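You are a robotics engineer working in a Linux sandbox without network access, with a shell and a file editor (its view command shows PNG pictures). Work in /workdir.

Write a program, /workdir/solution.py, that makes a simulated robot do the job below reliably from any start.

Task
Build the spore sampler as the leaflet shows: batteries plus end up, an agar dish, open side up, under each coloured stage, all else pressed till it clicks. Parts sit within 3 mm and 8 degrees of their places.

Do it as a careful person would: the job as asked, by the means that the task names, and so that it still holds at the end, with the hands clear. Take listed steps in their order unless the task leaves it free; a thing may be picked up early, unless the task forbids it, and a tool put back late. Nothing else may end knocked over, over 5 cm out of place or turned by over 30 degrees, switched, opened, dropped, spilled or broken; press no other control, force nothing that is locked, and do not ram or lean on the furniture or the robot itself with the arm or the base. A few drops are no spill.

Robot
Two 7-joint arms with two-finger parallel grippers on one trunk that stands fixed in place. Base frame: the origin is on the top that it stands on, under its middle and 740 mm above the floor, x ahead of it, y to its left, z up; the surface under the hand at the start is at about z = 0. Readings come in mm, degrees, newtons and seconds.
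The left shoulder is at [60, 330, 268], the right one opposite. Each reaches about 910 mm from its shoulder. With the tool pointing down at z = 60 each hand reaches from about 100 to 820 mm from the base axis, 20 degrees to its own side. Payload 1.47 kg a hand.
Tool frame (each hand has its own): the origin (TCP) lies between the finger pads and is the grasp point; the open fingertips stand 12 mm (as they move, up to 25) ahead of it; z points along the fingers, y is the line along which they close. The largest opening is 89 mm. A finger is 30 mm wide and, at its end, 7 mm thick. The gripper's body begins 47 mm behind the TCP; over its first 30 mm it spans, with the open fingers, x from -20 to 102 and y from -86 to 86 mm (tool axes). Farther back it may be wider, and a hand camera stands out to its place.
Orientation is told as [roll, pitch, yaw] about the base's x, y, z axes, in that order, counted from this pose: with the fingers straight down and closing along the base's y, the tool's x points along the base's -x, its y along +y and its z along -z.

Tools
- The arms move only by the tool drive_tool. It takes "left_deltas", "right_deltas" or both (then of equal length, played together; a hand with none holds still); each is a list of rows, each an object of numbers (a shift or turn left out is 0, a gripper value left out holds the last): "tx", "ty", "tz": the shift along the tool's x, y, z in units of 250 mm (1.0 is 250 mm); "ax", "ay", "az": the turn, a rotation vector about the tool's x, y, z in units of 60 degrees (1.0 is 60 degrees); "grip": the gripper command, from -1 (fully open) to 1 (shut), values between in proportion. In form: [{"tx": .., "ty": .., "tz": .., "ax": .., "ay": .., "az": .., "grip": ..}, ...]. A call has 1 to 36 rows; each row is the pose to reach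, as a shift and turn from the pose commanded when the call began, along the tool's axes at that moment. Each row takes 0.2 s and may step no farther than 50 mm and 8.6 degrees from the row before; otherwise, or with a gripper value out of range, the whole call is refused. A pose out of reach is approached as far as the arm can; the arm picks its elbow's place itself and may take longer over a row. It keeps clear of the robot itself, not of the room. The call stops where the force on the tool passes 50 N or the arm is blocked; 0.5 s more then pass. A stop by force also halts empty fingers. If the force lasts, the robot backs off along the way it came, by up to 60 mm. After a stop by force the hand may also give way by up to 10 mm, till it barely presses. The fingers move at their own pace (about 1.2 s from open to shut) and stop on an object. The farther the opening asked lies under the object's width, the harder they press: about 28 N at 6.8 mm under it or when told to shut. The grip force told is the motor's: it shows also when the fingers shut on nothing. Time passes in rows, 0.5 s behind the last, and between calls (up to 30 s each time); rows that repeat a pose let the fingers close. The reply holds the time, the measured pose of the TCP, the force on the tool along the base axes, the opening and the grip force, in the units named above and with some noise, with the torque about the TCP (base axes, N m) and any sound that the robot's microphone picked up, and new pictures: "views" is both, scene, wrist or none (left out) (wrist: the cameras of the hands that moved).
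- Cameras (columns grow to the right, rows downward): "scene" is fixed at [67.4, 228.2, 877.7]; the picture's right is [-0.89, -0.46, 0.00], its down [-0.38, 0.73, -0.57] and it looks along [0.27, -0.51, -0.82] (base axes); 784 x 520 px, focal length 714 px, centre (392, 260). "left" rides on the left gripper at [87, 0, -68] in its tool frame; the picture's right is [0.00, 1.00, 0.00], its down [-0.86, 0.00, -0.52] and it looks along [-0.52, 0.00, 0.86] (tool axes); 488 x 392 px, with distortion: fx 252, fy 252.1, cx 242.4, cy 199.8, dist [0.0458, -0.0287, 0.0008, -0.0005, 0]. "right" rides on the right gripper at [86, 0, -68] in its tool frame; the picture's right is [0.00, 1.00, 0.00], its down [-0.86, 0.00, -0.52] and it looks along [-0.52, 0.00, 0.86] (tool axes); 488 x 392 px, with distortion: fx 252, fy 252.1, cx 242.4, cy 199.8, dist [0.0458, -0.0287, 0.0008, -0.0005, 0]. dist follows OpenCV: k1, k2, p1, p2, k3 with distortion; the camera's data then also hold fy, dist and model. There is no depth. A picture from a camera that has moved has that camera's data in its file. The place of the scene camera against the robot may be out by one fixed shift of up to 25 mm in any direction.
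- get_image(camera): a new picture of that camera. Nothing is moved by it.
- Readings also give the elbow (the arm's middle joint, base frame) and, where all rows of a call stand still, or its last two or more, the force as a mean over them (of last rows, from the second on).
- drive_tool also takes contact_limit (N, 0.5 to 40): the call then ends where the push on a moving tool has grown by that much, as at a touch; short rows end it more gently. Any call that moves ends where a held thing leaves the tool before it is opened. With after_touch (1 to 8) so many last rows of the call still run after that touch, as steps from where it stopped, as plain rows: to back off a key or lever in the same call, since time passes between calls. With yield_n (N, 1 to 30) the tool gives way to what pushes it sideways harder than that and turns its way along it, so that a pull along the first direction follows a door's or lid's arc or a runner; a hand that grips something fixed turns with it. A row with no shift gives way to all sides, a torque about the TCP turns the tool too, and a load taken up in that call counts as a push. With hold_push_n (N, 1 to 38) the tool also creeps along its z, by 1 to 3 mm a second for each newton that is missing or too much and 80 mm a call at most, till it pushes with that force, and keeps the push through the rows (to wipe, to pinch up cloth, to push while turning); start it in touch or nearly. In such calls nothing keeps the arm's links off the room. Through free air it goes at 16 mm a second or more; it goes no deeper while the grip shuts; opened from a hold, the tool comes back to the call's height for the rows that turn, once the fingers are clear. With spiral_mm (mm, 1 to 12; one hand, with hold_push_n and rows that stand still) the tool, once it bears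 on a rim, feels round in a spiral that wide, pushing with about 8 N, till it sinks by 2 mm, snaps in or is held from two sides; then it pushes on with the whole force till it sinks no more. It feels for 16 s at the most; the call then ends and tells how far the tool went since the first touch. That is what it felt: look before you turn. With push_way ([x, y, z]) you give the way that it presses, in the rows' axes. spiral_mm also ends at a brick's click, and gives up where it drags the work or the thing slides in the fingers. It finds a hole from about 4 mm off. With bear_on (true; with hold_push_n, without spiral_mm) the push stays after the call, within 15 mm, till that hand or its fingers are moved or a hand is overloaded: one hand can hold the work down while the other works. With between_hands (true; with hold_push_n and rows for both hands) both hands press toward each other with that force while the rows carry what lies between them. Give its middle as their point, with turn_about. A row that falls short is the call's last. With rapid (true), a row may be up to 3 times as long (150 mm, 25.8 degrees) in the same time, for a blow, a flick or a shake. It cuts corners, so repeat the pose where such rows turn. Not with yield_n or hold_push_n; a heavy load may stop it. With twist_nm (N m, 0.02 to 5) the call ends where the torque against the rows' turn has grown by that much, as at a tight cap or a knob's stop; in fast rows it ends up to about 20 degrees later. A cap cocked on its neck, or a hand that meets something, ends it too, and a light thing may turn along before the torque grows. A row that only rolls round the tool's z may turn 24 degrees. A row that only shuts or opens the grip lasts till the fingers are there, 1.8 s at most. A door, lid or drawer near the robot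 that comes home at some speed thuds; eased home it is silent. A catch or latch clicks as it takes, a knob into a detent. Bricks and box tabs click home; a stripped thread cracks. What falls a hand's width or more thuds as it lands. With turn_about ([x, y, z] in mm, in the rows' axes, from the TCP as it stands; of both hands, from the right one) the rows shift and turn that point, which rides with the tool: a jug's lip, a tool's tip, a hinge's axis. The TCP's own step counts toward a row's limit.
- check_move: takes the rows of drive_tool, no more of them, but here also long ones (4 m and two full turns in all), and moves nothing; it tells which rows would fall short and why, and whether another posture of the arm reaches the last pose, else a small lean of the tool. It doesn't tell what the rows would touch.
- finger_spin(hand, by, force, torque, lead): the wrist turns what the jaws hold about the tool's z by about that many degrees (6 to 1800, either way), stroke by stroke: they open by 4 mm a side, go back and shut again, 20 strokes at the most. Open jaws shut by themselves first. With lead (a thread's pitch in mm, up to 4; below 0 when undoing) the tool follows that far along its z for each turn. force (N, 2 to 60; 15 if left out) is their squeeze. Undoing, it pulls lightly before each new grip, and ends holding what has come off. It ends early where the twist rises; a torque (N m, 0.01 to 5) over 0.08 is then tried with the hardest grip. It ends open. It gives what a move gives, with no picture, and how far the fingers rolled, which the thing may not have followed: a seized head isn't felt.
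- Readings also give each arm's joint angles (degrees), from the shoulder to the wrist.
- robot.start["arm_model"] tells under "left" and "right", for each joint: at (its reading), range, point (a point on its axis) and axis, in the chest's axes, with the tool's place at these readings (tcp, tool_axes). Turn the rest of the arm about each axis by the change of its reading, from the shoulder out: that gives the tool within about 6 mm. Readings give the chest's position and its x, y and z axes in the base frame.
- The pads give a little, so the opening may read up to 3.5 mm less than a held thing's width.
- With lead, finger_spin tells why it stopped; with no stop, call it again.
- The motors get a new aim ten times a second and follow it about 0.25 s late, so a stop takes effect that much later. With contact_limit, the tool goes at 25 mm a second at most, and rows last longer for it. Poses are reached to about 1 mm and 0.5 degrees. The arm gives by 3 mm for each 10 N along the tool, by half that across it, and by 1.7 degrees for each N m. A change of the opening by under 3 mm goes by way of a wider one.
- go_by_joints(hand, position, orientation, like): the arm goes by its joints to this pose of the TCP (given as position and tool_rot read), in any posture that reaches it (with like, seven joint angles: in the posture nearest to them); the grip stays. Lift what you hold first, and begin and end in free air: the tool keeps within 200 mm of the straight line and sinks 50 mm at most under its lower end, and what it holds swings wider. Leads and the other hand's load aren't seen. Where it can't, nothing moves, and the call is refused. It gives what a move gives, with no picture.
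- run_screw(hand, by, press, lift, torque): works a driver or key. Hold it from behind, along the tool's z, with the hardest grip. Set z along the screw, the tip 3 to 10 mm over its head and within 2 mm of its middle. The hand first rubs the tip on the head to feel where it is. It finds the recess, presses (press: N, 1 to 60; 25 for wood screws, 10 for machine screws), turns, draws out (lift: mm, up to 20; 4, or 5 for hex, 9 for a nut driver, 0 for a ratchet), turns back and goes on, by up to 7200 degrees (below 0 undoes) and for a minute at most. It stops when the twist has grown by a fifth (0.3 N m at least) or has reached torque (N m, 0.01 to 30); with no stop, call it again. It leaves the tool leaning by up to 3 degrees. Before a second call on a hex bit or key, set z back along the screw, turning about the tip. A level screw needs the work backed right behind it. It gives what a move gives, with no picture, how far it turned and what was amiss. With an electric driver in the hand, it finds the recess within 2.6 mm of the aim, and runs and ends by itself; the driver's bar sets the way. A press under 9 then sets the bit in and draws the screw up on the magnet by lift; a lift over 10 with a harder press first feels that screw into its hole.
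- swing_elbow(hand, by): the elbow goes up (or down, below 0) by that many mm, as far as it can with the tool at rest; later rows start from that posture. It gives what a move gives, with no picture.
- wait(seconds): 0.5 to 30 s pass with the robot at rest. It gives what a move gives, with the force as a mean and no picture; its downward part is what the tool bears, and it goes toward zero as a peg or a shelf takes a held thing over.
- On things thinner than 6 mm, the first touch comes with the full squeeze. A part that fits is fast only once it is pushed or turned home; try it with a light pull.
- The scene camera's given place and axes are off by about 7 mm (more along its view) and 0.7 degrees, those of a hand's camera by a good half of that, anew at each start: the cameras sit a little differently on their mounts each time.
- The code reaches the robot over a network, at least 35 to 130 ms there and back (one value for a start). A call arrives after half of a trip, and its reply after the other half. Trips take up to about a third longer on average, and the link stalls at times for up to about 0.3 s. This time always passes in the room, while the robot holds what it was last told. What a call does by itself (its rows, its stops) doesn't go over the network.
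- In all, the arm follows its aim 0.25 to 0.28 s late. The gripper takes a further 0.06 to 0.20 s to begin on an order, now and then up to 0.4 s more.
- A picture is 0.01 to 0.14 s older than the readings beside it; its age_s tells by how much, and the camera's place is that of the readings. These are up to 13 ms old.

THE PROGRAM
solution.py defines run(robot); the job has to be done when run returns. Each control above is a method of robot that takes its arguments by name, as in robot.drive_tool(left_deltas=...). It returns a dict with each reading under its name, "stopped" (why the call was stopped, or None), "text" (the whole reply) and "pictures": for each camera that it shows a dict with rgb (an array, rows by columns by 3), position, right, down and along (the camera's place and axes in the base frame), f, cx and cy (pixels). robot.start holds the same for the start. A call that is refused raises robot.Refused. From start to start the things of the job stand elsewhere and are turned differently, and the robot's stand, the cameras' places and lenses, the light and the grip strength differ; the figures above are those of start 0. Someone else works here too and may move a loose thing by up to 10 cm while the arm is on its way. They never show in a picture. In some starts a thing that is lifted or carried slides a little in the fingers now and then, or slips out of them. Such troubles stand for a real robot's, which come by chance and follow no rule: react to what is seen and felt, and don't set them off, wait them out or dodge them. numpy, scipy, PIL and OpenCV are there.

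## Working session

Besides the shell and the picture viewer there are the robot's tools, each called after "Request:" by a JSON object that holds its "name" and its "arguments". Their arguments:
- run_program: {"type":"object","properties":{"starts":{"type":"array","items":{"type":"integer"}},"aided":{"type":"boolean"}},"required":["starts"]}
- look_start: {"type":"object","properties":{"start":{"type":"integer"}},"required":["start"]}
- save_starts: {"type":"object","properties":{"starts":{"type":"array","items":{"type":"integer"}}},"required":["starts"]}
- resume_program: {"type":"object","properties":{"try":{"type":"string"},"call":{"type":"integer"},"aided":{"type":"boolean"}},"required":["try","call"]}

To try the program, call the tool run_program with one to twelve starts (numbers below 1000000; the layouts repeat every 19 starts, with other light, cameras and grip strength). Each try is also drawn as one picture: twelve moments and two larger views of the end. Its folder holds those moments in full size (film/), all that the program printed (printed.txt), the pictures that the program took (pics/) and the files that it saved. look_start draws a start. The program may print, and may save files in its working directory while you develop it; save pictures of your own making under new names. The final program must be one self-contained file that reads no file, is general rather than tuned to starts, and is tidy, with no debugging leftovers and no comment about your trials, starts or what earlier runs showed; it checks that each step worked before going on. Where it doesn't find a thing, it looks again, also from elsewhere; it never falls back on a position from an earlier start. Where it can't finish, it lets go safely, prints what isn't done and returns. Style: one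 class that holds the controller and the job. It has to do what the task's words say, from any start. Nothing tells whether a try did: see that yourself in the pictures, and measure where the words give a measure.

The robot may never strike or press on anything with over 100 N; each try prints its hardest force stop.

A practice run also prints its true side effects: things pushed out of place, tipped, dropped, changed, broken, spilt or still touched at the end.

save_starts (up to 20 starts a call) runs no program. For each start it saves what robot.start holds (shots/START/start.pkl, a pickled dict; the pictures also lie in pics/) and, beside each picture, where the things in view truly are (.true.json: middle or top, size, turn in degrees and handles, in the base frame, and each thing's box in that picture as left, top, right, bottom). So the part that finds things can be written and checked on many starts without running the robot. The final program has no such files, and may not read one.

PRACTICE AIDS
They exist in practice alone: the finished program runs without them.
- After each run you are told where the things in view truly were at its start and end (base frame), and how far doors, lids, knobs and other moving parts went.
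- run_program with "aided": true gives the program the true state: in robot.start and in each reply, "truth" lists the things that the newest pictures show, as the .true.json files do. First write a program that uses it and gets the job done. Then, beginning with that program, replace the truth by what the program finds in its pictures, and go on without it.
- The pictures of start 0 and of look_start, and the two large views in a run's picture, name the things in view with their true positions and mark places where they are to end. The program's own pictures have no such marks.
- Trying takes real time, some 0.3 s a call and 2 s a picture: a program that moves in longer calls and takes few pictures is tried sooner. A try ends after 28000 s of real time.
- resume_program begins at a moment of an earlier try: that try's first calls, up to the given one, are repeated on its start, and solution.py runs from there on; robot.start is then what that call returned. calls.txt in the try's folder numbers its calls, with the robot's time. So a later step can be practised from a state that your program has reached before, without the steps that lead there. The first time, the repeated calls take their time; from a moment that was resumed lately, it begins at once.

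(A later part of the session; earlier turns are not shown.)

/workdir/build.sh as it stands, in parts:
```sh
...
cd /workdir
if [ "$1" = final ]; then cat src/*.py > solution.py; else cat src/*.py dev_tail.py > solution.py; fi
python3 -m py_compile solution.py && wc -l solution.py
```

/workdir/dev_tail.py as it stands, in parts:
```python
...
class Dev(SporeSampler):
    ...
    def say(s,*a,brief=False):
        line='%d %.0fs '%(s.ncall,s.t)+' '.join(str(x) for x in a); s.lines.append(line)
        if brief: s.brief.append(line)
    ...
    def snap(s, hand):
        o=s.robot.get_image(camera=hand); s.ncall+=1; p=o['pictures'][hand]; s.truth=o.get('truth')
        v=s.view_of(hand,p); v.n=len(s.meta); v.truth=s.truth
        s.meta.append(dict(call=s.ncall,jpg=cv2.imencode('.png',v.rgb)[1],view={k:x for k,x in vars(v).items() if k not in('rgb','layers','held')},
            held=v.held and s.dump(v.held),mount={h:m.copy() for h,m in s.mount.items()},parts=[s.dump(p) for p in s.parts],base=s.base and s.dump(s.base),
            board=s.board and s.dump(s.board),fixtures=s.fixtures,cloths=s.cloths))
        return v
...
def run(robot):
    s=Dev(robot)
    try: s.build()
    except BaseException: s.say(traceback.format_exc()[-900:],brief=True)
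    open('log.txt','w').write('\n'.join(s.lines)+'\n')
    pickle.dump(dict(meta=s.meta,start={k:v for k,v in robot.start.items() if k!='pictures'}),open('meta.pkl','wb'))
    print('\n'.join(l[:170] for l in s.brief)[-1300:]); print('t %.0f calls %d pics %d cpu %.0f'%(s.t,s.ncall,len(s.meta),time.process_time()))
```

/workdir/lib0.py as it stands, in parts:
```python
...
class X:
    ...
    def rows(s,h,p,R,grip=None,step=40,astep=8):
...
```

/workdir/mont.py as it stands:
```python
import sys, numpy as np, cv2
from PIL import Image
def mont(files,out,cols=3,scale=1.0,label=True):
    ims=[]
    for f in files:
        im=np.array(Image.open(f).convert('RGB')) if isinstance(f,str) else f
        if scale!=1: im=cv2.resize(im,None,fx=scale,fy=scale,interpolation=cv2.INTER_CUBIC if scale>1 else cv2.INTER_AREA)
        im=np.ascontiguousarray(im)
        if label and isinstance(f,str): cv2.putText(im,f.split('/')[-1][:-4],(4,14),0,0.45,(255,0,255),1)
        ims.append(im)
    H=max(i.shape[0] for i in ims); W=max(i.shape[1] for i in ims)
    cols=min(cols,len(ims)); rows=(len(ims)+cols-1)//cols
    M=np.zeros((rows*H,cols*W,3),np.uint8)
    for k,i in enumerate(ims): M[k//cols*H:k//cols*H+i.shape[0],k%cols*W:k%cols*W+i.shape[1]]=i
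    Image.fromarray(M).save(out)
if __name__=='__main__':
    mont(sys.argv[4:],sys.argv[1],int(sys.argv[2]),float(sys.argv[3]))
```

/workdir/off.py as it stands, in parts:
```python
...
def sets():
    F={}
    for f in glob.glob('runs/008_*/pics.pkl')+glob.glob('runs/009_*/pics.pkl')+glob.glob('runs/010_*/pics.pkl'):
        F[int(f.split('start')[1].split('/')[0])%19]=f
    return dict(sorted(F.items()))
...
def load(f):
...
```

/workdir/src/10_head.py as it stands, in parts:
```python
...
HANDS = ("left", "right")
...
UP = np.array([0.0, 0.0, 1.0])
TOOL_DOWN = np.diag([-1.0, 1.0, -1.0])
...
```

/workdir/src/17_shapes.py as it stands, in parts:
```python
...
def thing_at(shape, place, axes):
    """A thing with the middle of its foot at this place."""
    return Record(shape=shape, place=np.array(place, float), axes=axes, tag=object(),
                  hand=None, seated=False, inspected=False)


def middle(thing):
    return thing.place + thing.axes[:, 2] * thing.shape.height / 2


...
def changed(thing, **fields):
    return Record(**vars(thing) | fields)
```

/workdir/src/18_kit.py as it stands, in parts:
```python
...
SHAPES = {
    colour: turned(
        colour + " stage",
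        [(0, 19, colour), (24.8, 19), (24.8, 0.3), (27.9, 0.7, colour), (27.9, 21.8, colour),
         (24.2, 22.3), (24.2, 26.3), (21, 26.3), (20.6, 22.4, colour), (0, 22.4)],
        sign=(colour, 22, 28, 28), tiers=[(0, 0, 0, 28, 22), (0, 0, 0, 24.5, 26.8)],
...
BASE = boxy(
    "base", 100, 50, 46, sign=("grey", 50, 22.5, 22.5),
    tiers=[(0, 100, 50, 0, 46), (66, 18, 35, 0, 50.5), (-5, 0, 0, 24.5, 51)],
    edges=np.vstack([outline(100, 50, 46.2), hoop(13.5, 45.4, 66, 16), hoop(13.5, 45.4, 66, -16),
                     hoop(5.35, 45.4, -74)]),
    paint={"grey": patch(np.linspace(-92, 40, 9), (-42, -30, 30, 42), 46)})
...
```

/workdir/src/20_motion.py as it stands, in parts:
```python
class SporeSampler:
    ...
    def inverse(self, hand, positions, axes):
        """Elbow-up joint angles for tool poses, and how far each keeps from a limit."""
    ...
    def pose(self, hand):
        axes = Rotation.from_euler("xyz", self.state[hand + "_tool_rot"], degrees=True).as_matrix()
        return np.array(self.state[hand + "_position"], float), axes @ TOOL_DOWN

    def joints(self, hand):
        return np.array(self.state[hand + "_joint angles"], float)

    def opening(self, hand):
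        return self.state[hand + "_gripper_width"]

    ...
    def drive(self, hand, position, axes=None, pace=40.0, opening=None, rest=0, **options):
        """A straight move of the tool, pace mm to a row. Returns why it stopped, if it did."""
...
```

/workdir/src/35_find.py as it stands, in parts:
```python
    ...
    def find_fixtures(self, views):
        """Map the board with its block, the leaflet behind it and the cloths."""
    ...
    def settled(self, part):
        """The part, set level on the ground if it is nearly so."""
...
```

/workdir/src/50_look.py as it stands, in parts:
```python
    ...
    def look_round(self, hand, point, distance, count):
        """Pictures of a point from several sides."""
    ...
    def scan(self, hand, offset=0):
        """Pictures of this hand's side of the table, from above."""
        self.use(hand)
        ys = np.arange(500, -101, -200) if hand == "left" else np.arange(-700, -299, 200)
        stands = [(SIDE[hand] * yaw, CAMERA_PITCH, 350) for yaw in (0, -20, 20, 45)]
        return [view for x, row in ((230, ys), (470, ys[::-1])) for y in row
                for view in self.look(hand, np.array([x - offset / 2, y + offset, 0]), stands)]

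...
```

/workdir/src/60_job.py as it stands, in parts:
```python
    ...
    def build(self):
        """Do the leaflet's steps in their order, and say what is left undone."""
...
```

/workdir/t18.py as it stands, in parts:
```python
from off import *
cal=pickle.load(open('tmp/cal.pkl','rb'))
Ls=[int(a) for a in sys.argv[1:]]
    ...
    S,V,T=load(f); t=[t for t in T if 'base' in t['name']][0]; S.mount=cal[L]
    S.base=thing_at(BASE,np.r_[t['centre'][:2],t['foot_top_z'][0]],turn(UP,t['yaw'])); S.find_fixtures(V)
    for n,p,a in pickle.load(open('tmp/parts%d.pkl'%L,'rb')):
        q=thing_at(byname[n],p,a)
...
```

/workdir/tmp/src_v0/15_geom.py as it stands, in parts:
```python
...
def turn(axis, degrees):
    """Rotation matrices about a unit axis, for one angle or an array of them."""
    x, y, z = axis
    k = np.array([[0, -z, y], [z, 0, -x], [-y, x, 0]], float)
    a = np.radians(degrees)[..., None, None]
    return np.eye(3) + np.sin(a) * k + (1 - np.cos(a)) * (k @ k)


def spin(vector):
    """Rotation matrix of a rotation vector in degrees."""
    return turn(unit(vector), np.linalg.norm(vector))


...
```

```bash
cd /workdir; cat > mock.py <<'E'
"""kinematic mock: no vision, tests planning/travel/job logic"""
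from off import *
exec(compile(open('dev_tail.py').read(),'tail','exec'))
cal=pickle.load(open('tmp/cal.pkl','rb')); byname={s.name:s for s in SHAPES.values()}
class Mock:
    Refused=RuntimeError
    def __init__(s,start): s.start=start; s.st={k:v for k,v in start.items() if k not in('pictures','truth')}; s.st['t']=0
    def setpose(s,h,p,R,q=None):
        s.st[h+'_position']=list(p); s.st[h+'_tool_rot']=Rotation.from_matrix(R@TOOL_DOWN).as_euler('xyz',degrees=True).tolist()
        if q is None:
            q,l=s.S.inverse(h,p,R); q=q[0]
            if l[0]<0: print('   !! drive beyond reach',h,p,l)
        s.st[h+'_joint angles']=list(q)
    def drive_tool(s,contact_limit=None,**k):
        (key,rows),=k.items(); h=key.split('_')[0]; p,R=s.S.pose(h); r=rows[-1]; heard=None; stopped=None
        p=p+R@np.array([r['tx'],r['ty'],r['tz']])*250; R=R@spin(np.array([r['ax'],r['ay'],r['az']])*60)
        if contact_limit and s.S.held[h]:
            p=p+UP*(2.5+0.4*contact_limit); heard='snap'; stopped='contact'
        s.setpose(h,p,R); s.st['t']+=0.5+0.2*len(rows)
        if 'grip' in r: s.st[h+'_gripper_width']=(1-r['grip'])*44.4 if r['grip']<1 else s.S.w
        return dict(s.st,stopped=stopped,heard=heard)
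    def go_by_joints(s,hand,position,orientation,like):
        s.st['t']+=1+np.abs(np.array(like)-s.S.joints(hand)).max()/30
        s.setpose(hand,position,Rotation.from_euler('xyz',orientation,degrees=True).as_matrix()@TOOL_DOWN,like); return dict(s.st,stopped=None)
class M(Dev):
    def snap(s,h): s.meta.append(0); return Record(n=len(s.meta),hand=h)
    def sight(s,t,v,sl): return changed(t,likeness=1)
    def sight_held(s,h,v): pass
    def gone(s,p,v): return False
    def sits(s,h,p): return True
    def grip(s,h,p,w): s.w=w; return super().grip(h,p,w)
    def lose(s,p): s.look_round(s.active,middle(p),240,4); p.inspected=True
    def take_stock(s,v): return []
    def survey(s):
        base,parts,fx,s.base,s.parts,s.fixtures=s.base,s.parts,s.fixtures,None,[],s.fixtures[:6]
        for hand in HANDS: s.drive(hand,np.r_[s.pose(hand)[0][:2],360])
        n=[len(s.scan(h)) for h in HANDS]; s.base,s.fixtures=base,fx
        n+=[len(s.look_round(h,base.place+46*UP,200,6)) for h in HANDS[::-1]]; s.parts=parts
        s.say('views',n,brief=True); return True
for L,f in sets().items():
    if sys.argv[1:] and str(L) not in sys.argv[1:]: continue
    S0,V,T=load(f); t=[t for t in T if 'base' in t['name']][0]; S0.mount=cal[L]
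    S0.base=thing_at(BASE,np.r_[t['centre'][:2],t['foot_top_z'][0]],turn(UP,t['yaw'])); S0.find_fixtures(V)
    R=Mock(S0.robot.start); S=R.S=M(R)
    S.base,S.board,S.fixtures,S.cloths=S0.base,S0.board,S0.fixtures,S0.cloths
    for n,p,a in pickle.load(open('tmp/parts%d.pkl'%L,'rb')): S.parts.append(S.settled(thing_at(byname[n],p,a)))
    t0=time.time(); print('L',L,end=' '); S.build(); print('\n'.join(S.brief)); print('t %.0f calls %d pics %d cpu %.0f'%(S.t,S.ncall,len(S.meta),time.time()-t0),flush=True)
    open('tmp/mock%d.txt'%L,'w').write('\n'.join(S.lines))
E
timeout 550 python3 mock.py 0 2 4
```

```text
L 0 Not fitted: battery cover, agar dish, purple stage, agar dish, blue stage, agar dish, green stage, agar dish, yellow stage, agar dish, red stage, inlet cone, dust cap, flow meter.
30 134s views [8, 6, 6, 5]
67 210s plan battery cover [170.5, -386.1, 3.0] tilt 7 None cpu 3.3
67 210s plan battery cover [170.5, -386.1, 3.0] tilt 7 None cpu 3.4
71 223s plan battery cover [170.5, -386.1, 3.0] tilt 7 None cpu 3.5
71 223s plan battery cover [170.5, -386.1, 3.0] tilt 7 None cpu 3.4
75 237s plan battery cover [170.5, -386.1, 3.0] tilt 7 None cpu 3.2
75 237s plan battery cover [170.5, -386.1, 3.0] tilt 7 None cpu 3.3
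79 250s plan battery cover [170.5, -386.1, 3.0] tilt 7 None cpu 3.3
79 250s plan battery cover [170.5, -386.1, 3.0] tilt 7 None cpu 3.1
83 264s plan battery cover [170.5, -386.1, 3.0] tilt 7 None cpu 3.1
83 264s plan battery cover [170.5, -386.1, 3.0] tilt 7 None cpu 3.5
87 277s plan battery cover [170.5, -386.1, 3.0] tilt 7 None cpu 3.5
87 277s plan battery cover [170.5, -386.1, 3.0] tilt 7 None cpu 3.4
91 291s plan battery cover [170.5, -386.1, 3.0] tilt 7 None cpu 3.5
91 291s plan battery cover [170.5, -386.1, 3.0] tilt 7 None cpu 3.2
95 304s plan battery cover [170.5, -386.1, 3.0] tilt 7 None cpu 3.3
95 304s plan battery cover [170.5, -386.1, 3.0] tilt 7 None cpu 3.2
99 317s plan battery cover [170.5, -386.1, 3.0] tilt 7 None cpu 3.1
99 317s plan battery cover [170.5, -386.1, 3.0] tilt 7 None cpu 3.2
103 331s plan battery cover [170.5, -386.1, 3.0] tilt 7 None cpu 3.6
103 331s plan battery cover [170.5, -386.1, 3.0] tilt 7 None cpu 3.5
107 344s plan battery cover [170.5, -386.1, 3.0] tilt 7 None cpu 3.6
107 344s plan battery cover [170.5, -386.1, 3.0] tilt 7 None cpu 3.4
111 358s FAILED cover
t 362 calls 113 pics 81 cpu 86
L 2 The spore sampler is built.
32 149s views [8, 6, 6, 6]
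t 519 calls 289 pics 94 cpu 22
L 4 The spore sampler is built.
32 149s views [8, 6, 6, 6]
49 178s plan battery [190.0, -297.5, 11.8] tilt 89 None cpu 2.5
t 562 calls 307 pics 97 cpu 27
```

Request:
{"name": "run_program", "arguments": {"starts": [2,3,4,6], "aided": true}}

```text
start 2: the program ran to its end; ended at 1209 s after 971 calls; force stops 0; side effects: none; picture: runs/011_start2/film.png
truly, at the start (base frame, mm): sampler base middle [393.0, -80.0, 35.0], turned -90.0 degrees; agar dish middle [493.0, -213.0, 17.0], turned -157.0 degrees; agar dish middle [494.0, -305.0, 17.0], turned 31.0 degrees; agar dish middle [157.0, -78.0, 8.0], turned -65.0 degrees; agar dish middle [302.0, -75.0, 17.0], turned 19.0 degrees; agar dish middle [127.0, -252.0, 8.0], turned -121.0 degrees; sampler battery middle [334.0, -339.0, 34.0], turned 29.0 degrees; sampler battery middle [418.0, -253.0, 34.0], turned -40.0 degrees; purple jet stage middle [364.0, 116.0, 23.0], turned 136.0 degrees; blue jet stage middle [468.0, 205.0, 23.0], turned -90.0 degrees; green jet stage middle [483.0, 115.0, 23.0], turned -90.0 degrees; yellow jet stage middle [253.0, -8.0, 23.0], turned 178.0 degrees; red jet stage middle [212.0, 194.0, 23.0], turned -116.0 degrees; inlet cone middle [177.0, 110.0, 27.0], turned -84.0 degrees; dust cap middle [479.0, -34.0, 17.0], turned -66.0 degrees; flow meter middle [475.0, -112.0, 47.0], turned -107.0 degrees
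truly, at the end (base frame, mm): sampler base middle [394.0, -81.0, 35.0], turned -90.0 degrees; agar dish middle [270.0, -204.0, 17.0], turned -163.0 degrees; agar dish middle [494.0, -306.0, 17.0], turned 31.0 degrees; agar dish middle [157.0, -78.0, 8.0], turned -65.0 degrees; agar dish middle [393.0, -77.0, 63.0], turned 38.0 degrees; agar dish middle [127.0, -252.0, 8.0], turned -121.0 degrees; purple jet stage middle [365.0, 115.0, 23.0], turned 136.0 degrees; blue jet stage middle [469.0, 204.0, 23.0], turned -90.0 degrees; green jet stage middle [484.0, 114.0, 23.0], turned -90.0 degrees; yellow jet stage middle [254.0, -9.0, 23.0], turned 178.0 degrees; red jet stage middle [213.0, 193.0, 23.0], turned -116.0 degrees; inlet cone middle [176.0, 110.0, 26.0], turned -84.0 degrees; dust cap middle [480.0, -35.0, 17.0], turned -66.0 degrees; flow meter middle [476.0, -113.0, 47.0], turned -107.0 degrees; battery cover middle [394.0, -147.0, 66.0], turned -90.0 degrees
Not fitted: agar dish, purple stage, agar dish, blue stage, agar dish, green stage, agar dish, yellow stage, agar dish, red stage, inlet cone, dust cap, flow meter.
agar dish False h 14.8 []
604 805s   pressed agar dish False h 14.8 []
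621 822s   pressed agar dish False h 14.6 []
638 839s   pressed agar dish False h 14.9 []
683 887s   pressed agar dish False h 14.6 []
700 904s   pressed agar dish False h 9.5 []
704 907s   held v121 agar dish [393.6, -74.9, 140.2] tilt 1.0 like 0.59 match 0.65 ERR[-0.2, 0.1, -0.3] tilt1 change [0.5, 0.1, -5.1] 1.0 deg
718 921s   pressed agar dish False h 14.6 []
759 967s   pressed agar dish False h 14.4 []
776 984s   pressed agar dish False h 14.9 []
793 1001s   pressed agar dish False h 8.9 []
798 1006s   held v133 agar dish [266.3, -199.9, 94.5] tilt 1.1 like 0.58 match 0.77 ERR[-0.6, 0.1, 0.0] tilt1 change [-0.4, -0.3, -4.8] 1.1 deg
813 1023s   gone [135] agar dish [187.1, -72.2, 15.8] tilt 12.9 like 0.48 match 0.54 ERR[28.5, 5.3, 15.1] tilt0
813 1023s seek [267.2, -200.1, 16.5] {'dish': 1}
821 1037s   found [136, 139] agar dish [76.8, -256.1, 16.9] tilt 83.5 like 0.31 match 0.36 ERR[-48.4, -11.3, 9.7] tilt0 cpu 8
846 1073s   pressed agar dish False h 14.1 []
863 1090s   pressed agar dish False h 13.5 []
878 1106s   pressed agar dish False h 14.3 []
919 1150s   pressed agar dish False h 14.9 []
936 1168s   pressed agar dish False h 15.0 []
953 1185s   pressed agar dish False h 14.3 []
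968 1203s FAILED dish
t 1208 calls 971 pics 160 cpu 110

start 3: the program ran to its end; ended at 1799 s after 1340 calls; force stops 1, the hardest at 50 N; side effects: sp purple is still touched; sp blue is still touched; picture: runs/011_start3/film.png
truly, at the start (base frame, mm): sampler base middle [393.0, 20.0, 35.0], turned -90.0 degrees; agar dish middle [296.0, -174.0, 17.0], turned 6.0 degrees; agar dish middle [288.0, -111.0, 17.0], turned 89.0 degrees; agar dish middle [165.0, -244.0, 8.0], turned -160.0 degrees; agar dish middle [243.0, -237.0, 17.0], turned -44.0 degrees; agar dish middle [129.0, 63.0, 8.0], turned 178.0 degrees; sampler battery middle [504.0, 98.0, 34.0], turned 168.0 degrees; sampler battery middle [381.0, -150.0, 34.0], turned -109.0 degrees; purple jet stage middle [402.0, 195.0, 23.0], turned -18.0 degrees; blue jet stage middle [272.0, 173.0, 23.0], turned 24.0 degrees; green jet stage middle [483.0, 215.0, 23.0], turned -90.0 degrees; yellow jet stage middle [172.0, 187.0, 19.0], turned -68.0 degrees; red jet stage middle [391.0, 304.0, 23.0], turned 159.0 degrees; inlet cone middle [552.0, 307.0, 25.0], turned 163.0 degrees; dust cap middle [241.0, -30.0, 17.0], turned -121.0 degrees; flow meter middle [295.0, 39.0, 47.0], turned -15.0 degrees
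truly, at the end (base frame, mm): sampler base middle [394.0, 19.0, 35.0], turned -90.0 degrees; agar dish middle [102.0, -662.0, 406.0], turned -103.0 degrees; agar dish middle [394.0, 23.0, 63.0], turned 105.0 degrees; agar dish middle [165.0, -244.0, 8.0], turned -160.0 degrees; agar dish middle [244.0, -238.0, 17.0], turned -44.0 degrees; agar dish middle [129.0, 63.0, 8.0], turned 178.0 degrees; purple jet stage middle [102.0, -661.0, 390.0], turned 143.0 degrees; blue jet stage middle [101.0, -661.0, 412.0], turned -130.0 degrees; green jet stage middle [484.0, 214.0, 23.0], turned -90.0 degrees; yellow jet stage middle [171.0, 187.0, 19.0], turned -68.0 degrees; red jet stage middle [392.0, 303.0, 23.0], turned 159.0 degrees; inlet cone middle [553.0, 307.0, 25.0], turned 164.0 degrees; dust cap middle [242.0, -31.0, 17.0], turned -121.0 degrees; flow meter middle [296.0, 38.0, 47.0], turned -15.0 degrees; battery cover middle [394.0, -47.0, 66.0], turned -90.0 degrees
Not fitted: blue stage, agar dish, green stage, agar dish, yellow stage, agar dish, red stage, inlet cone, dust cap, flow meter.
834 1166s   pressed battery cover False h 2.5 []
857 1195s   pull test False
857 1195s   pressed battery cover False h -0.1 []
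882 1226s   pull test False
882 1226s   pressed battery cover False h -0.8 []
931 1286s   pull test False
931 1286s   pressed battery cover False h 2.4 []
951 1311s   pressed battery cover False h 2.7 []
970 1336s   pressed battery cover False h 3.4 []
1018 1396s   pressed battery cover False h 2.6 []
1042 1424s   pressed battery cover False h 3.3 []
1064 1451s   pressed battery cover False h 2.8 []
1113 1514s   pressed battery cover False h 3.5 []
1133 1539s   pressed battery cover False h 2.6 []
1263 1700s   EV pop | None w 55.9
1272 1713s   pull test False
1272 1713s   pressed blue stage False h -0.0 ['snap', 'pop']
1297 1743s   pull test False
1297 1743s   pressed blue stage False h 0.0 ['snap', 'pop']
1320 1771s   pull test False
1320 1771s   pressed blue stage False h 0.5 ['snap', 'pop']
1327 1779s   held v183 blue stage [358.1, 203.0, 29.7] tilt 0.6 like 0.39 match 0.40 ERR[-0.8, 0.9, -1.8] tilt0 change [-0.2, 0.1, -4.0] 0.7 deg
1330 1782s   EV None | stopped in row 1 (right hand): the force on the tool passed its limit at 50 N (the readings are from after the w 55.8
1336 1791s   pressed blue stage False h 2.9 ['snap', 'pop']
1337 1793s FAILED blue
t 1799 calls 1340 pics 184 cpu 118

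start 4: the program ran to its end; ended at 353 s after 145 calls; force stops 0; side effects: none; picture: runs/011_start4/film.png
truly, at the start (base frame, mm): sampler base middle [393.0, 20.0, 35.0], turned -90.0 degrees; agar dish middle [543.0, -246.0, 12.0], turned -145.0 degrees; agar dish middle [370.0, -273.0, 17.0], turned 179.0 degrees; agar dish middle [373.0, -118.0, 17.0], turned -4.0 degrees; agar dish middle [225.0, -41.0, 17.0], turned -163.0 degrees; agar dish middle [302.0, -18.0, 17.0], turned 169.0 degrees; sampler battery middle [217.0, -194.0, 34.0], turned -13.0 degrees; sampler battery middle [189.0, -322.0, 13.0], turned 179.0 degrees; purple jet stage middle [385.0, 193.0, 23.0], turned -135.0 degrees; blue jet stage middle [468.0, 305.0, 23.0], turned -90.0 degrees; green jet stage middle [483.0, 215.0, 23.0], turned -90.0 degrees; yellow jet stage middle [378.0, 305.0, 23.0], turned -90.0 degrees; red jet stage middle [143.0, 153.0, 14.0], turned 98.0 degrees; inlet cone middle [242.0, 84.0, 29.0], turned -14.0 degrees; dust cap middle [248.0, -103.0, 17.0], turned -92.0 degrees; flow meter middle [325.0, -246.0, 47.0], turned 57.0 degrees
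truly, at the end (base frame, mm): sampler base middle [393.0, 20.0, 35.0], turned -90.0 degrees; agar dish middle [544.0, -246.0, 12.0], turned -145.0 degrees; agar dish middle [370.0, -273.0, 17.0], turned 179.0 degrees; agar dish middle [373.0, -118.0, 17.0], turned -4.0 degrees; agar dish middle [225.0, -41.0, 17.0], turned -163.0 degrees; agar dish middle [302.0, -18.0, 17.0], turned 169.0 degrees; sampler battery middle [409.0, -46.0, 46.0], turned -58.0 degrees; sampler battery middle [189.0, -322.0, 13.0], turned 179.0 degrees; purple jet stage middle [385.0, 193.0, 23.0], turned -135.0 degrees; blue jet stage middle [468.0, 305.0, 23.0], turned -90.0 degrees; green jet stage middle [483.0, 215.0, 23.0], turned -90.0 degrees; yellow jet stage middle [378.0, 305.0, 23.0], turned -90.0 degrees; red jet stage middle [143.0, 153.0, 14.0], turned 98.0 degrees; inlet cone middle [242.0, 84.0, 29.0], turned -14.0 degrees; dust cap middle [248.0, -103.0, 17.0], turned -91.0 degrees; flow meter middle [325.0, -246.0, 47.0], turned 57.0 degrees
Not fitted: battery, battery cover, agar dish, purple stage, agar dish, blue stage, agar dish, green stage, agar dish, yellow stage, agar dish, red stage, inlet cone, dust cap, flow meter.
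3, 13.3] tilt 91 None cpu 2.2
124 290s GO refused right [189.9, -337.9, 300.0] it found no way there; nothing moved
124 290s travel False right [222.0, -304.7, 300.0] -> [189.9, -337.9, 112.8] cpu 0.1
124 290s plan battery [190.6, -297.3, 13.3] tilt 91 None cpu 2.1
124 290s plan battery [190.6, -297.3, 13.3] tilt 91 None cpu 2.0
124 290s seek [190.2, -322.2, 12.7] {'battery': 1}
132 306s   found [47, 50] battery [190.5, -297.4, 13.0] tilt 91.2 like 0.48 match 0.79 ERR[1.1, -0.2, -0.5] tilt90 cpu 9
132 306s plan battery [190.5, -297.4, 13.0] tilt 91 None cpu 2.5
133 306s GO refused right [189.9, -338.0, 112.5] it found no way there; nothing moved
133 306s travel False right [201.4, -369.0, 153.8] -> [189.9, -338.0, 112.5] cpu 0.0
133 306s plan battery [190.5, -297.4, 13.0] tilt 91 None cpu 2.0
133 306s plan battery [190.5, -297.4, 13.0] tilt 91 None cpu 2.1
133 306s seek [190.1, -322.2, 12.5] {'battery': 1}
141 334s   found [51, 54] battery [190.5, -297.4, 13.3] tilt 91.0 like 0.48 match 0.78 ERR[1.1, -0.3, -0.1] tilt90 cpu 9
141 334s plan battery [190.5, -297.4, 13.3] tilt 91 None cpu 2.1
143 350s GO refused right [189.8, -338.0, 300.0] it found no way there; nothing moved
143 350s travel False right [222.0, -305.0, 300.0] -> [189.8, -338.0, 113.0] cpu 0.1
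143 350s FAILED battery
t 353 calls 145 pics 55 cpu 170

start 6: the program ran to its end; ended at 1167 s after 886 calls; force stops 0; side effects: none; picture: runs/011_start6/film.png
truly, at the start (base frame, mm): sampler base middle [393.0, -130.0, 35.0], turned -90.0 degrees; agar dish middle [296.0, -406.0, 17.0], turned -113.0 degrees; agar dish middle [418.0, -413.0, 17.0], turned -26.0 degrees; agar dish middle [485.0, -182.0, 17.0], turned -149.0 degrees; agar dish middle [225.0, -342.0, 17.0], turned 172.0 degrees; agar dish middle [123.0, -79.0, 8.0], turned -96.0 degrees; sampler battery middle [303.0, -139.0, 34.0], turned 102.0 degrees; sampler battery middle [258.0, 6.0, 34.0], turned 144.0 degrees; purple jet stage middle [280.0, -202.0, 23.0], turned 75.0 degrees; blue jet stage middle [536.0, 156.0, 21.0], turned -172.0 degrees; green jet stage middle [487.0, 28.0, 23.0], turned -176.0 degrees; yellow jet stage middle [197.0, 117.0, 23.0], turned -97.0 degrees; red jet stage middle [366.0, 26.0, 23.0], turned -27.0 degrees; inlet cone middle [165.0, -210.0, 25.0], turned 104.0 degrees; dust cap middle [381.0, 94.0, 17.0], turned 164.0 degrees; flow meter middle [304.0, -298.0, 47.0], turned 136.0 degrees
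truly, at the end (base frame, mm): sampler base middle [394.0, -130.0, 35.0], turned -90.0 degrees; agar dish middle [297.0, -406.0, 17.0], turned -113.0 degrees; agar dish middle [419.0, -413.0, 17.0], turned -26.0 degrees; agar dish middle [486.0, -182.0, 17.0], turned -149.0 degrees; agar dish middle [226.0, -342.0, 17.0], turned 172.0 degrees; agar dish middle [123.0, -79.0, 8.0], turned -96.0 degrees; sampler battery middle [410.0, -196.0, 46.0], turned 58.0 degrees; sampler battery middle [378.0, -196.0, 46.0], turned 130.0 degrees; purple jet stage middle [281.0, -202.0, 23.0], turned 75.0 degrees; blue jet stage middle [538.0, 156.0, 20.0], turned -172.0 degrees; green jet stage middle [488.0, 28.0, 23.0], turned -176.0 degrees; yellow jet stage middle [197.0, 117.0, 23.0], turned -97.0 degrees; red jet stage middle [367.0, 26.0, 23.0], turned -27.0 degrees; inlet cone middle [164.0, -210.0, 25.0], turned 104.0 degrees; dust cap middle [381.0, 94.0, 17.0], turned 164.0 degrees; flow meter middle [305.0, -298.0, 47.0], turned 136.0 degrees
Not fitted: battery cover, agar dish, purple stage, agar dish, blue stage, agar dish, green stage, agar dish, yellow stage, agar dish, red stage, inlet cone, dust cap, flow meter.
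d battery cover False h 0.7 []
614 830s   pull test False
614 830s   pressed battery cover False h -1.3 []
636 857s   pull test False
636 857s   pressed battery cover False h -1.7 []
658 884s   pull test False
658 884s   pressed battery cover False h -1.8 []
663 891s   held v98 battery cover [420.3, -311.4, 86.2] tilt 5.1 like 0.52 match 0.50  change [-1.1, 0.3, 2.1] 5.0 deg
706 945s   pull test False
706 945s   pressed battery cover False h -0.0 []
729 972s   pressed battery cover False h 3.4 []
753 1001s   pull test False
753 1001s   pressed battery cover False h -0.3 []
782 1034s   EV None | stopped in row 1 (right hand): the held thing left the tool; the commanded pose is now the measured one w 0.0
782 1034s travel False right [420.3, -311.3, 128.0] -> [393.6, -195.5, 160.9] cpu 0.0
784 1037s seek [420.4, -311.8, 101.0] {'cover': 1}
792 1048s   found [112, 115] battery cover [420.6, -313.0, 9.0] tilt 0.0 like 0.79 match 0.83  cpu 3
806 1068s   held v118 battery cover [392.8, -194.8, 128.4] tilt 2.2 like 0.56 match 0.63  change [-1.1, -0.4, 5.7] 2.0 deg
826 1092s   pressed battery cover False h 2.7 []
845 1116s   pull test False
845 1116s   pressed battery cover False h -0.5 []
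867 1143s   pull test False
867 1143s   pressed battery cover False h -1.9 []
883 1163s FAILED cover
t 1167 calls 886 pics 126 cpu 102
```

```bash
cd /workdir; grep -v '^[0-9]* [0-9]*s    [a-z]* .*like.*ERR.*xxx' runs/011_start2/log.txt | sed -n 1,110p | cut -c1-175
```

```text
58 109s survey base [392.8, -79.5, 8.9] yaw -90 match 0.96 missing {} cpu 35
58 109s mounts {'left': array([-2.2,  2.7,  4.3, -0.1, -0.4,  0.2]), 'right': array([-7.9,  2.4, -0.1,  0.1, -0.4, -0.4])}
58 109s    battery [417.4, -252.6, 9.0] tilt 0.0 like 0.58 match 0.81 ERR[-0.6, 0.4, -0.1] tilt0
58 109s    battery [333.4, -338.9, 9.0] tilt 0.0 like 0.47 match 0.75 ERR[-0.6, 0.1, -0.1] tilt0
58 109s    battery cover [331.3, -258.5, 9.0] tilt 0.0 like 0.79 match 0.82 
58 109s    agar dish [301.7, -74.5, 9.0] tilt 0.0 like 0.81 match 0.78 ERR[-0.3, 0.5, -0.5] tilt0
58 109s    agar dish [155.8, -78.0, 0.0] tilt 0.0 like 0.75 match 0.72 ERR[-1.2, -0.0, -0.5] tilt0
58 109s    agar dish [492.7, -212.6, 9.0] tilt 0.0 like 0.73 match 0.84 ERR[-0.3, 0.4, -0.5] tilt0
58 109s    agar dish [493.4, -304.9, 9.0] tilt 0.0 like 0.72 match 0.77 ERR[-0.6, 0.1, -0.5] tilt0
58 109s    agar dish [126.9, -251.9, 0.0] tilt 0.0 like 0.64 match 0.62 ERR[-0.1, 0.1, -0.5] tilt0
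58 109s    purple stage [363.7, 116.2, 9.0] tilt 0.0 like 0.65 match 0.69 ERR[-0.3, 0.2, -0.5] tilt0
58 109s    blue stage [468.0, 205.1, 9.0] tilt 0.0 like 0.58 match 0.75 ERR[-0.0, 0.1, -0.5] tilt0
58 109s    green stage [483.1, 115.7, 9.0] tilt 0.0 like 0.69 match 0.82 ERR[0.1, 0.7, -0.5] tilt0
58 109s    yellow stage [252.8, -7.5, 9.0] tilt 0.0 like 0.70 match 0.78 ERR[-0.2, 0.5, -0.5] tilt0
58 109s    red stage [211.9, 194.1, 9.0] tilt 0.0 like 0.62 match 0.68 ERR[-0.1, 0.1, -0.5] tilt0
58 109s    inlet cone [182.4, 110.7, 7.6] tilt 15.4 like 0.49 match 0.73 ERR[0.1, 0.8, -0.2] tilt16
58 109s    dust cap [478.7, -33.6, 9.0] tilt 0.0 like 0.75 match 0.85 ERR[-0.3, 0.4, -0.1] tilt0
58 109s    flow meter [474.8, -111.7, 9.0] tilt 0.0 like 0.71 match 0.80 ERR[-0.2, 0.3, -0.6] tilt0
58 109s == install battery
58 109s plan battery [417.4, -252.6, 9.0] tilt 0 left cost 11.0 lean 0 w 26 open 38 seat True cpu 2.5
61 142s   sight v26 battery [417.6, -252.6, 8.9] tilt 0.0 like 0.40 match 0.78 ERR[-0.4, 0.4, -0.2] tilt0 moved [0.2, -0.1, -0.1]
63 143s   sight v27 battery [417.8, -252.5, 8.7] tilt 0.0 like 0.47 match 0.83 ERR[-0.2, 0.5, -0.4] tilt0 moved [0.2, 0.1, -0.2]
66 147s   grip True w 26.1 at [417.8, -252.5, 73.8]
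69 151s   held v28 battery [406.9, -145.0, 100.7] tilt 0.1 like 0.36 match 0.84 ERR[-1.1, 0.9, -0.4] tilt0 change [-1.0, -1.0, 0.0] 0.3 deg
69 151s   sight v28 base [392.6, -79.4, 8.7] tilt 0.0 like 0.77 match 0.98 ERR[-0.4, 0.6, -0.8] tilt0 moved [-0.2, 0.1, -0.2]
71 152s   held v29 battery [409.1, -145.5, 62.2] tilt 0.1 like 0.38 match 0.77 ERR[-1.0, 0.5, 0.1] tilt0 change [0.2, 0.1, -0.5] 0.2 deg
75 156s   press to [408.6, -145.4, 20.7] from [408.6, -145.3, 62.2]
76 163s   EV None | stopped in row 31 (left hand): the force on the tool changed by as much as was asked; the commanded pose now l w 26.1
77 164s   touch foot [408.3, -146.0, 20.9] F [0.0, -0.3, 0.9] eased [408.3, -145.9, 20.9] F [0.6, -0.8, -0.3] []
77 164s   pressed battery True h 0.2 []
80 167s   sits True v30 battery [408.4, -145.8, 20.4] tilt 0.4 like 0.34 match 0.83 ERR[-0.8, 0.0, -0.7] tilt0 off [-0.2, -0.4, -0.2]
80 167s == install battery
80 167s plan battery [333.4, -338.9, 9.0] tilt 0 left cost 12.3 lean 15 w 26 open 38 seat True cpu 3.0
83 173s   sight v31 battery [333.5, -338.4, 9.0] tilt 0.0 like 0.50 match 0.74 ERR[-0.5, 0.6, -0.1] tilt0 moved [0.1, 0.5, 0.0]
85 174s   sight v32 battery [333.5, -338.3, 9.1] tilt 0.0 like 0.45 match 0.76 ERR[-0.5, 0.7, -0.0] tilt0 moved [-0.0, 0.0, 0.0]
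88 178s   grip True w 25.8 at [332.1, -338.3, 77.6]
91 182s   held v33 battery [377.2, -144.8, 100.1] tilt 0.7 like 0.33 match 0.81 ERR[-0.1, 0.3, 0.0] tilt0 change [0.5, -0.1, 0.7] 0.9 deg
91 182s   sight v33 base [392.8, -79.6, 8.7] tilt 0.0 like 0.77 match 0.84 ERR[-0.2, 0.4, -0.8] tilt0 moved [0.2, -0.2, -0.0]
95 185s   held v34 battery [375.8, -145.6, 62.1] tilt 0.3 like 0.39 match 0.71 ERR[-0.1, 0.4, 0.0] tilt1 change [0.3, -0.4, -0.7] 0.1 deg
97 187s   press to [376.8, -145.6, 20.7] from [376.7, -145.9, 61.5]
98 194s   EV None | stopped in row 30 (left hand): the force on the tool changed by as much as was asked; the commanded pose now l w 25.8
99 195s   touch foot [377.0, -145.9, 21.1] F [0.2, -0.8, 1.2] eased [376.2, -145.6, 21.1] F [0.5, -0.2, 0.8] []
99 195s   pressed battery True h 0.5 []
102 198s   sits True v35 battery [376.8, -145.7, 20.3] tilt 1.8 like 0.47 match 0.81 ERR[0.1, 0.5, -0.8] tilt0 off [-0.0, -0.1, -0.3]
102 198s == install cover
102 198s plan battery cover [331.3, -258.5, 9.0] tilt 0 left cost 5.1 lean 0 w 44 open 56 seat True cpu 0.5
105 201s   sight v36 battery cover [331.5, -257.1, 8.3] tilt 0.0 like 0.63 match 0.61  moved [0.2, 1.4, -0.7]
107 202s   sight v37 battery cover [330.6, -256.4, 7.2] tilt 0.0 like 0.72 match 0.83  moved [-0.8, 0.7, -1.1]
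110 207s   grip True w 42.9 at [330.6, -256.4, 34.7]
114 211s   held v38 battery cover [392.0, -144.7, 134.4] tilt 0.5 like 0.59 match 0.55  change [0.0, -0.6, 0.1] 0.4 deg
114 211s   sight v38 base [392.9, -79.2, 8.7] tilt 0.0 like 0.65 match 0.84 ERR[-0.1, 0.8, -0.8] tilt0 moved [0.1, 0.4, 0.0]
116 213s   held v39 battery cover [392.8, -144.8, 64.4] tilt 1.8 like 0.60 match 0.63  change [-0.3, -0.7, 0.9] 1.6 deg
119 216s   press to [393.0, -145.2, 54.7] from [393.2, -145.1, 66.1]
120 218s   EV None | stopped in row 8 (left hand): the force on the tool changed by as much as was asked; the commanded pose now li w 42.9
121 220s   touch foot [393.8, -145.8, 58.8] F [-0.2, 0.0, 0.8] eased [393.8, -145.9, 58.8] F [-0.9, 0.3, 0.7] []
122 221s   EV None | stopped in row 6 (left hand): the force on the tool changed by as much as was asked; the commanded pose now li w 42.9
124 223s   touch foot [393.7, -145.8, 58.6] F [0.4, -0.2, 1.8] eased [392.6, -145.4, 58.9] F [-0.4, -0.5, 1.2] []
125 226s   EV None | stopped in row 9 (left hand): the force on the tool changed by as much as was asked; the commanded pose now li w 42.9
127 228s   touch foot [393.5, -146.2, 58.6] F [-0.7, -0.9, 1.4] eased [392.7, -145.7, 58.5] F [-0.9, 0.3, 0.7] []
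128 231s   EV None | stopped in row 13 (left hand): the force on the tool changed by as much as was asked; the commanded pose now l w 42.9
129 232s   touch foot [392.7, -145.9, 57.1] F [-1.0, 0.1, 1.5] eased [392.2, -144.8, 57.0] F [-0.4, 0.3, 1.2] []
129 232s   pressed battery cover False h 2.2 []
133 236s   held v40 battery cover [392.2, -145.7, 135.0] tilt 1.7 like 0.54 match 0.60  change [0.1, 0.4, -1.1] 1.8 deg
133 236s   sight v40 base [392.8, -79.5, 8.8] tilt 0.0 like 0.68 match 0.91 ERR[-0.2, 0.5, -0.7] tilt0 moved [-0.1, -0.3, 0.1]
137 239s   held v41 battery cover [393.7, -144.7, 66.0] tilt 0.2 like 0.56 match 0.61  change [-0.1, -0.0, 0.2] 0.3 deg
139 242s   press to [392.8, -145.5, 54.8] from [393.1, -145.2, 65.5]
140 244s   EV None | stopped in row 7 (left hand): the force on the tool changed by as much as was asked; the commanded pose now li w 42.9
142 246s   touch foot [392.5, -145.8, 59.1] F [0.6, -0.7, -0.1] eased [392.5, -145.5, 59.9] F [0.5, -0.4, 1.0] []
143 248s   EV None | stopped in row 7 (left hand): the force on the tool changed by as much as was asked; the commanded pose now li w 42.9
145 250s   touch foot [392.5, -145.9, 59.2] F [0.4, -1.1, 1.0] eased [392.5, -145.8, 59.2] F [-0.1, -0.4, 0.5] []
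146 252s   EV None | stopped in row 8 (left hand): the force on the tool changed by as much as was asked; the commanded pose now li w 42.9
148 254s   touch foot [392.6, -146.4, 58.9] F [1.3, -0.7, 1.0] eased [392.7, -146.3, 59.8] F [0.5, -0.3, -0.4] []
149 257s   EV None | stopped in row 13 (left hand): the force on the tool changed by as much as was asked; the commanded pose now l w 42.9
151 259s   touch foot [393.8, -147.2, 58.0] F [-0.4, -1.0, 1.6] eased [393.7, -146.9, 58.0] F [0.4, -0.4, -0.1] []
151 259s   pressed battery cover False h 3.2 []
155 264s   held v42 battery cover [392.9, -145.1, 135.3] tilt 0.0 like 0.57 match 0.52  change [-0.2, 0.1, -0.9] 0.0 deg
155 264s   sight v42 base [393.0, -79.2, 8.9] tilt 0.0 like 0.71 match 0.88 ERR[-0.0, 0.8, -0.6] tilt0 moved [0.1, 0.3, 0.1]
157 266s   held v43 battery cover [392.4, -145.6, 64.9] tilt 0.1 like 0.56 match 0.52  change [-0.3, 0.2, 0.5] 0.1 deg
161 271s   press to [392.9, -145.2, 54.9] from [392.5, -145.5, 66.5]
162 273s   EV None | stopped in row 9 (left hand): the force on the tool changed by as much as was asked; the commanded pose now li w 42.9
163 275s   touch foot [393.3, -145.6, 58.3] F [0.6, -0.6, -0.4] eased [393.2, -145.6, 58.3] F [0.1, 0.0, 0.4] []
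164 276s   EV None | stopped in row 6 (left hand): the force on the tool changed by as much as was asked; the commanded pose now li w 42.9
165 278s   touch foot [393.4, -145.9, 58.3] F [-0.2, 0.4, -0.2] eased [392.4, -145.5, 58.4] F [-0.1, -0.4, 0.1] []
166 280s   EV None | stopped in row 8 (left hand): the force on the tool changed by as much as was asked; the commanded pose now li w 42.9
167 281s   touch foot [392.7, -145.9, 58.3] F [0.3, -0.4, 0.5] eased [391.6, -145.4, 58.2] F [1.0, 0.1, -0.8] []
168 284s   EV None | stopped in row 12 (left hand): the force on the tool changed by as much as was asked; the commanded pose now l w 42.9
169 286s   touch foot [392.2, -145.8, 55.5] F [-0.3, -0.1, -1.0] eased [392.7, -145.0, 55.9] F [0.4, 0.2, 0.0] []
171 288s   pull test False
171 288s   pressed battery cover False h 0.6 []
176 294s   held v44 battery cover [386.5, -258.4, 90.0] tilt 2.7 like 0.49 match 0.51  change [-0.9, 0.5, -1.2] 2.8 deg
180 297s   held v45 battery cover [387.7, -260.6, 20.7] tilt 0.8 like 0.54 match 0.54  change [0.1, 0.1, -0.1] 0.9 deg
182 300s   press to [387.2, -260.0, 9.0] from [386.8, -260.0, 19.7]
183 302s   EV None | stopped in row 10 (left hand): the force on the tool changed by as much as was asked; the commanded pose now l w 42.8
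184 303s   touch foot [387.1, -260.5, 8.7] F [-0.3, 0.4, 1.2] eased [387.2, -260.5, 8.8] F [-0.1, -1.1, 0.2] []
184 303s   pressed battery cover True h -0.2 []
186 306s plan battery cover [387.2, -260.0, 9.0] tilt 0 left cost 5.2 lean 0 w 44 open 56 seat True cpu 0.7
191 311s   sight v46 battery cover [387.2, -261.2, 8.3] tilt 0.0 like 0.66 match 0.80  moved [-0.0, -1.2, -0.7]
193 312s   sight v47 battery cover [387.1, -260.6, 7.3] tilt 0.0 like 0.71 match 0.86  moved [-0.1, 0.7, -1.0]
196 317s   grip True w 42.9 at [386.8, -260.7, 34.8]
200 323s   held v48 battery cover [392.5, -144.4, 133.4] tilt 1.7 like 0.60 match 0.59  change [-0.1, -0.3, 0.7] 1.8 deg
200 323s   sight v48 base [392.9, -79.9, 8.7] tilt 0.0 like 0.66 match 0.85 ERR[-0.1, 0.1, -0.8] tilt0 moved [-0.1, -0.6, -0.2]
204 327s   held v49 battery cover [392.7, -145.6, 65.6] tilt 0.3 like 0.55 match 0.57  change [-0.4, -0.4, 0.4] 0.2 deg
206 329s   press to [393.0, -145.9, 54.7] from [392.7, -145.5, 65.6]
207 332s   EV None | stopped in row 7 (left hand): the force on the tool changed by as much as was asked; the commanded pose now li w 42.9
208 333s   touch foot [393.1, -146.2, 58.6] F [-0.2, -0.3, -0.1] eased [393.1, -146.2, 58.6] F [0.0, 0.3, -0.5] []
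209 334s   EV None | stopped in row 5 (left hand): the force on the tool changed by as much as was asked; the commanded pose now li w 42.9
210 336s   touch foot [393.3, -147.3, 58.3] F [0.4, 0.5, 0.0] eased [393.3, -147.2, 58.3] F [-0.4, 0.9, -0.2] []
211 338s   EV None | stopped in row 9 (left hand): the force on the tool changed by as much as was asked; the commanded pose now li w 42.9
212 339s   touch foot [393.7, -146.6, 58.4] F [0.4, 0.4, 1.7] eased [393.9, -145.4, 58.6] F [0.1, 0.3, 0.4] []
213 342s   EV None | stopped in row 13 (left hand): the force on the tool changed by as much as was asked; the commanded pose now l w 42.9
```

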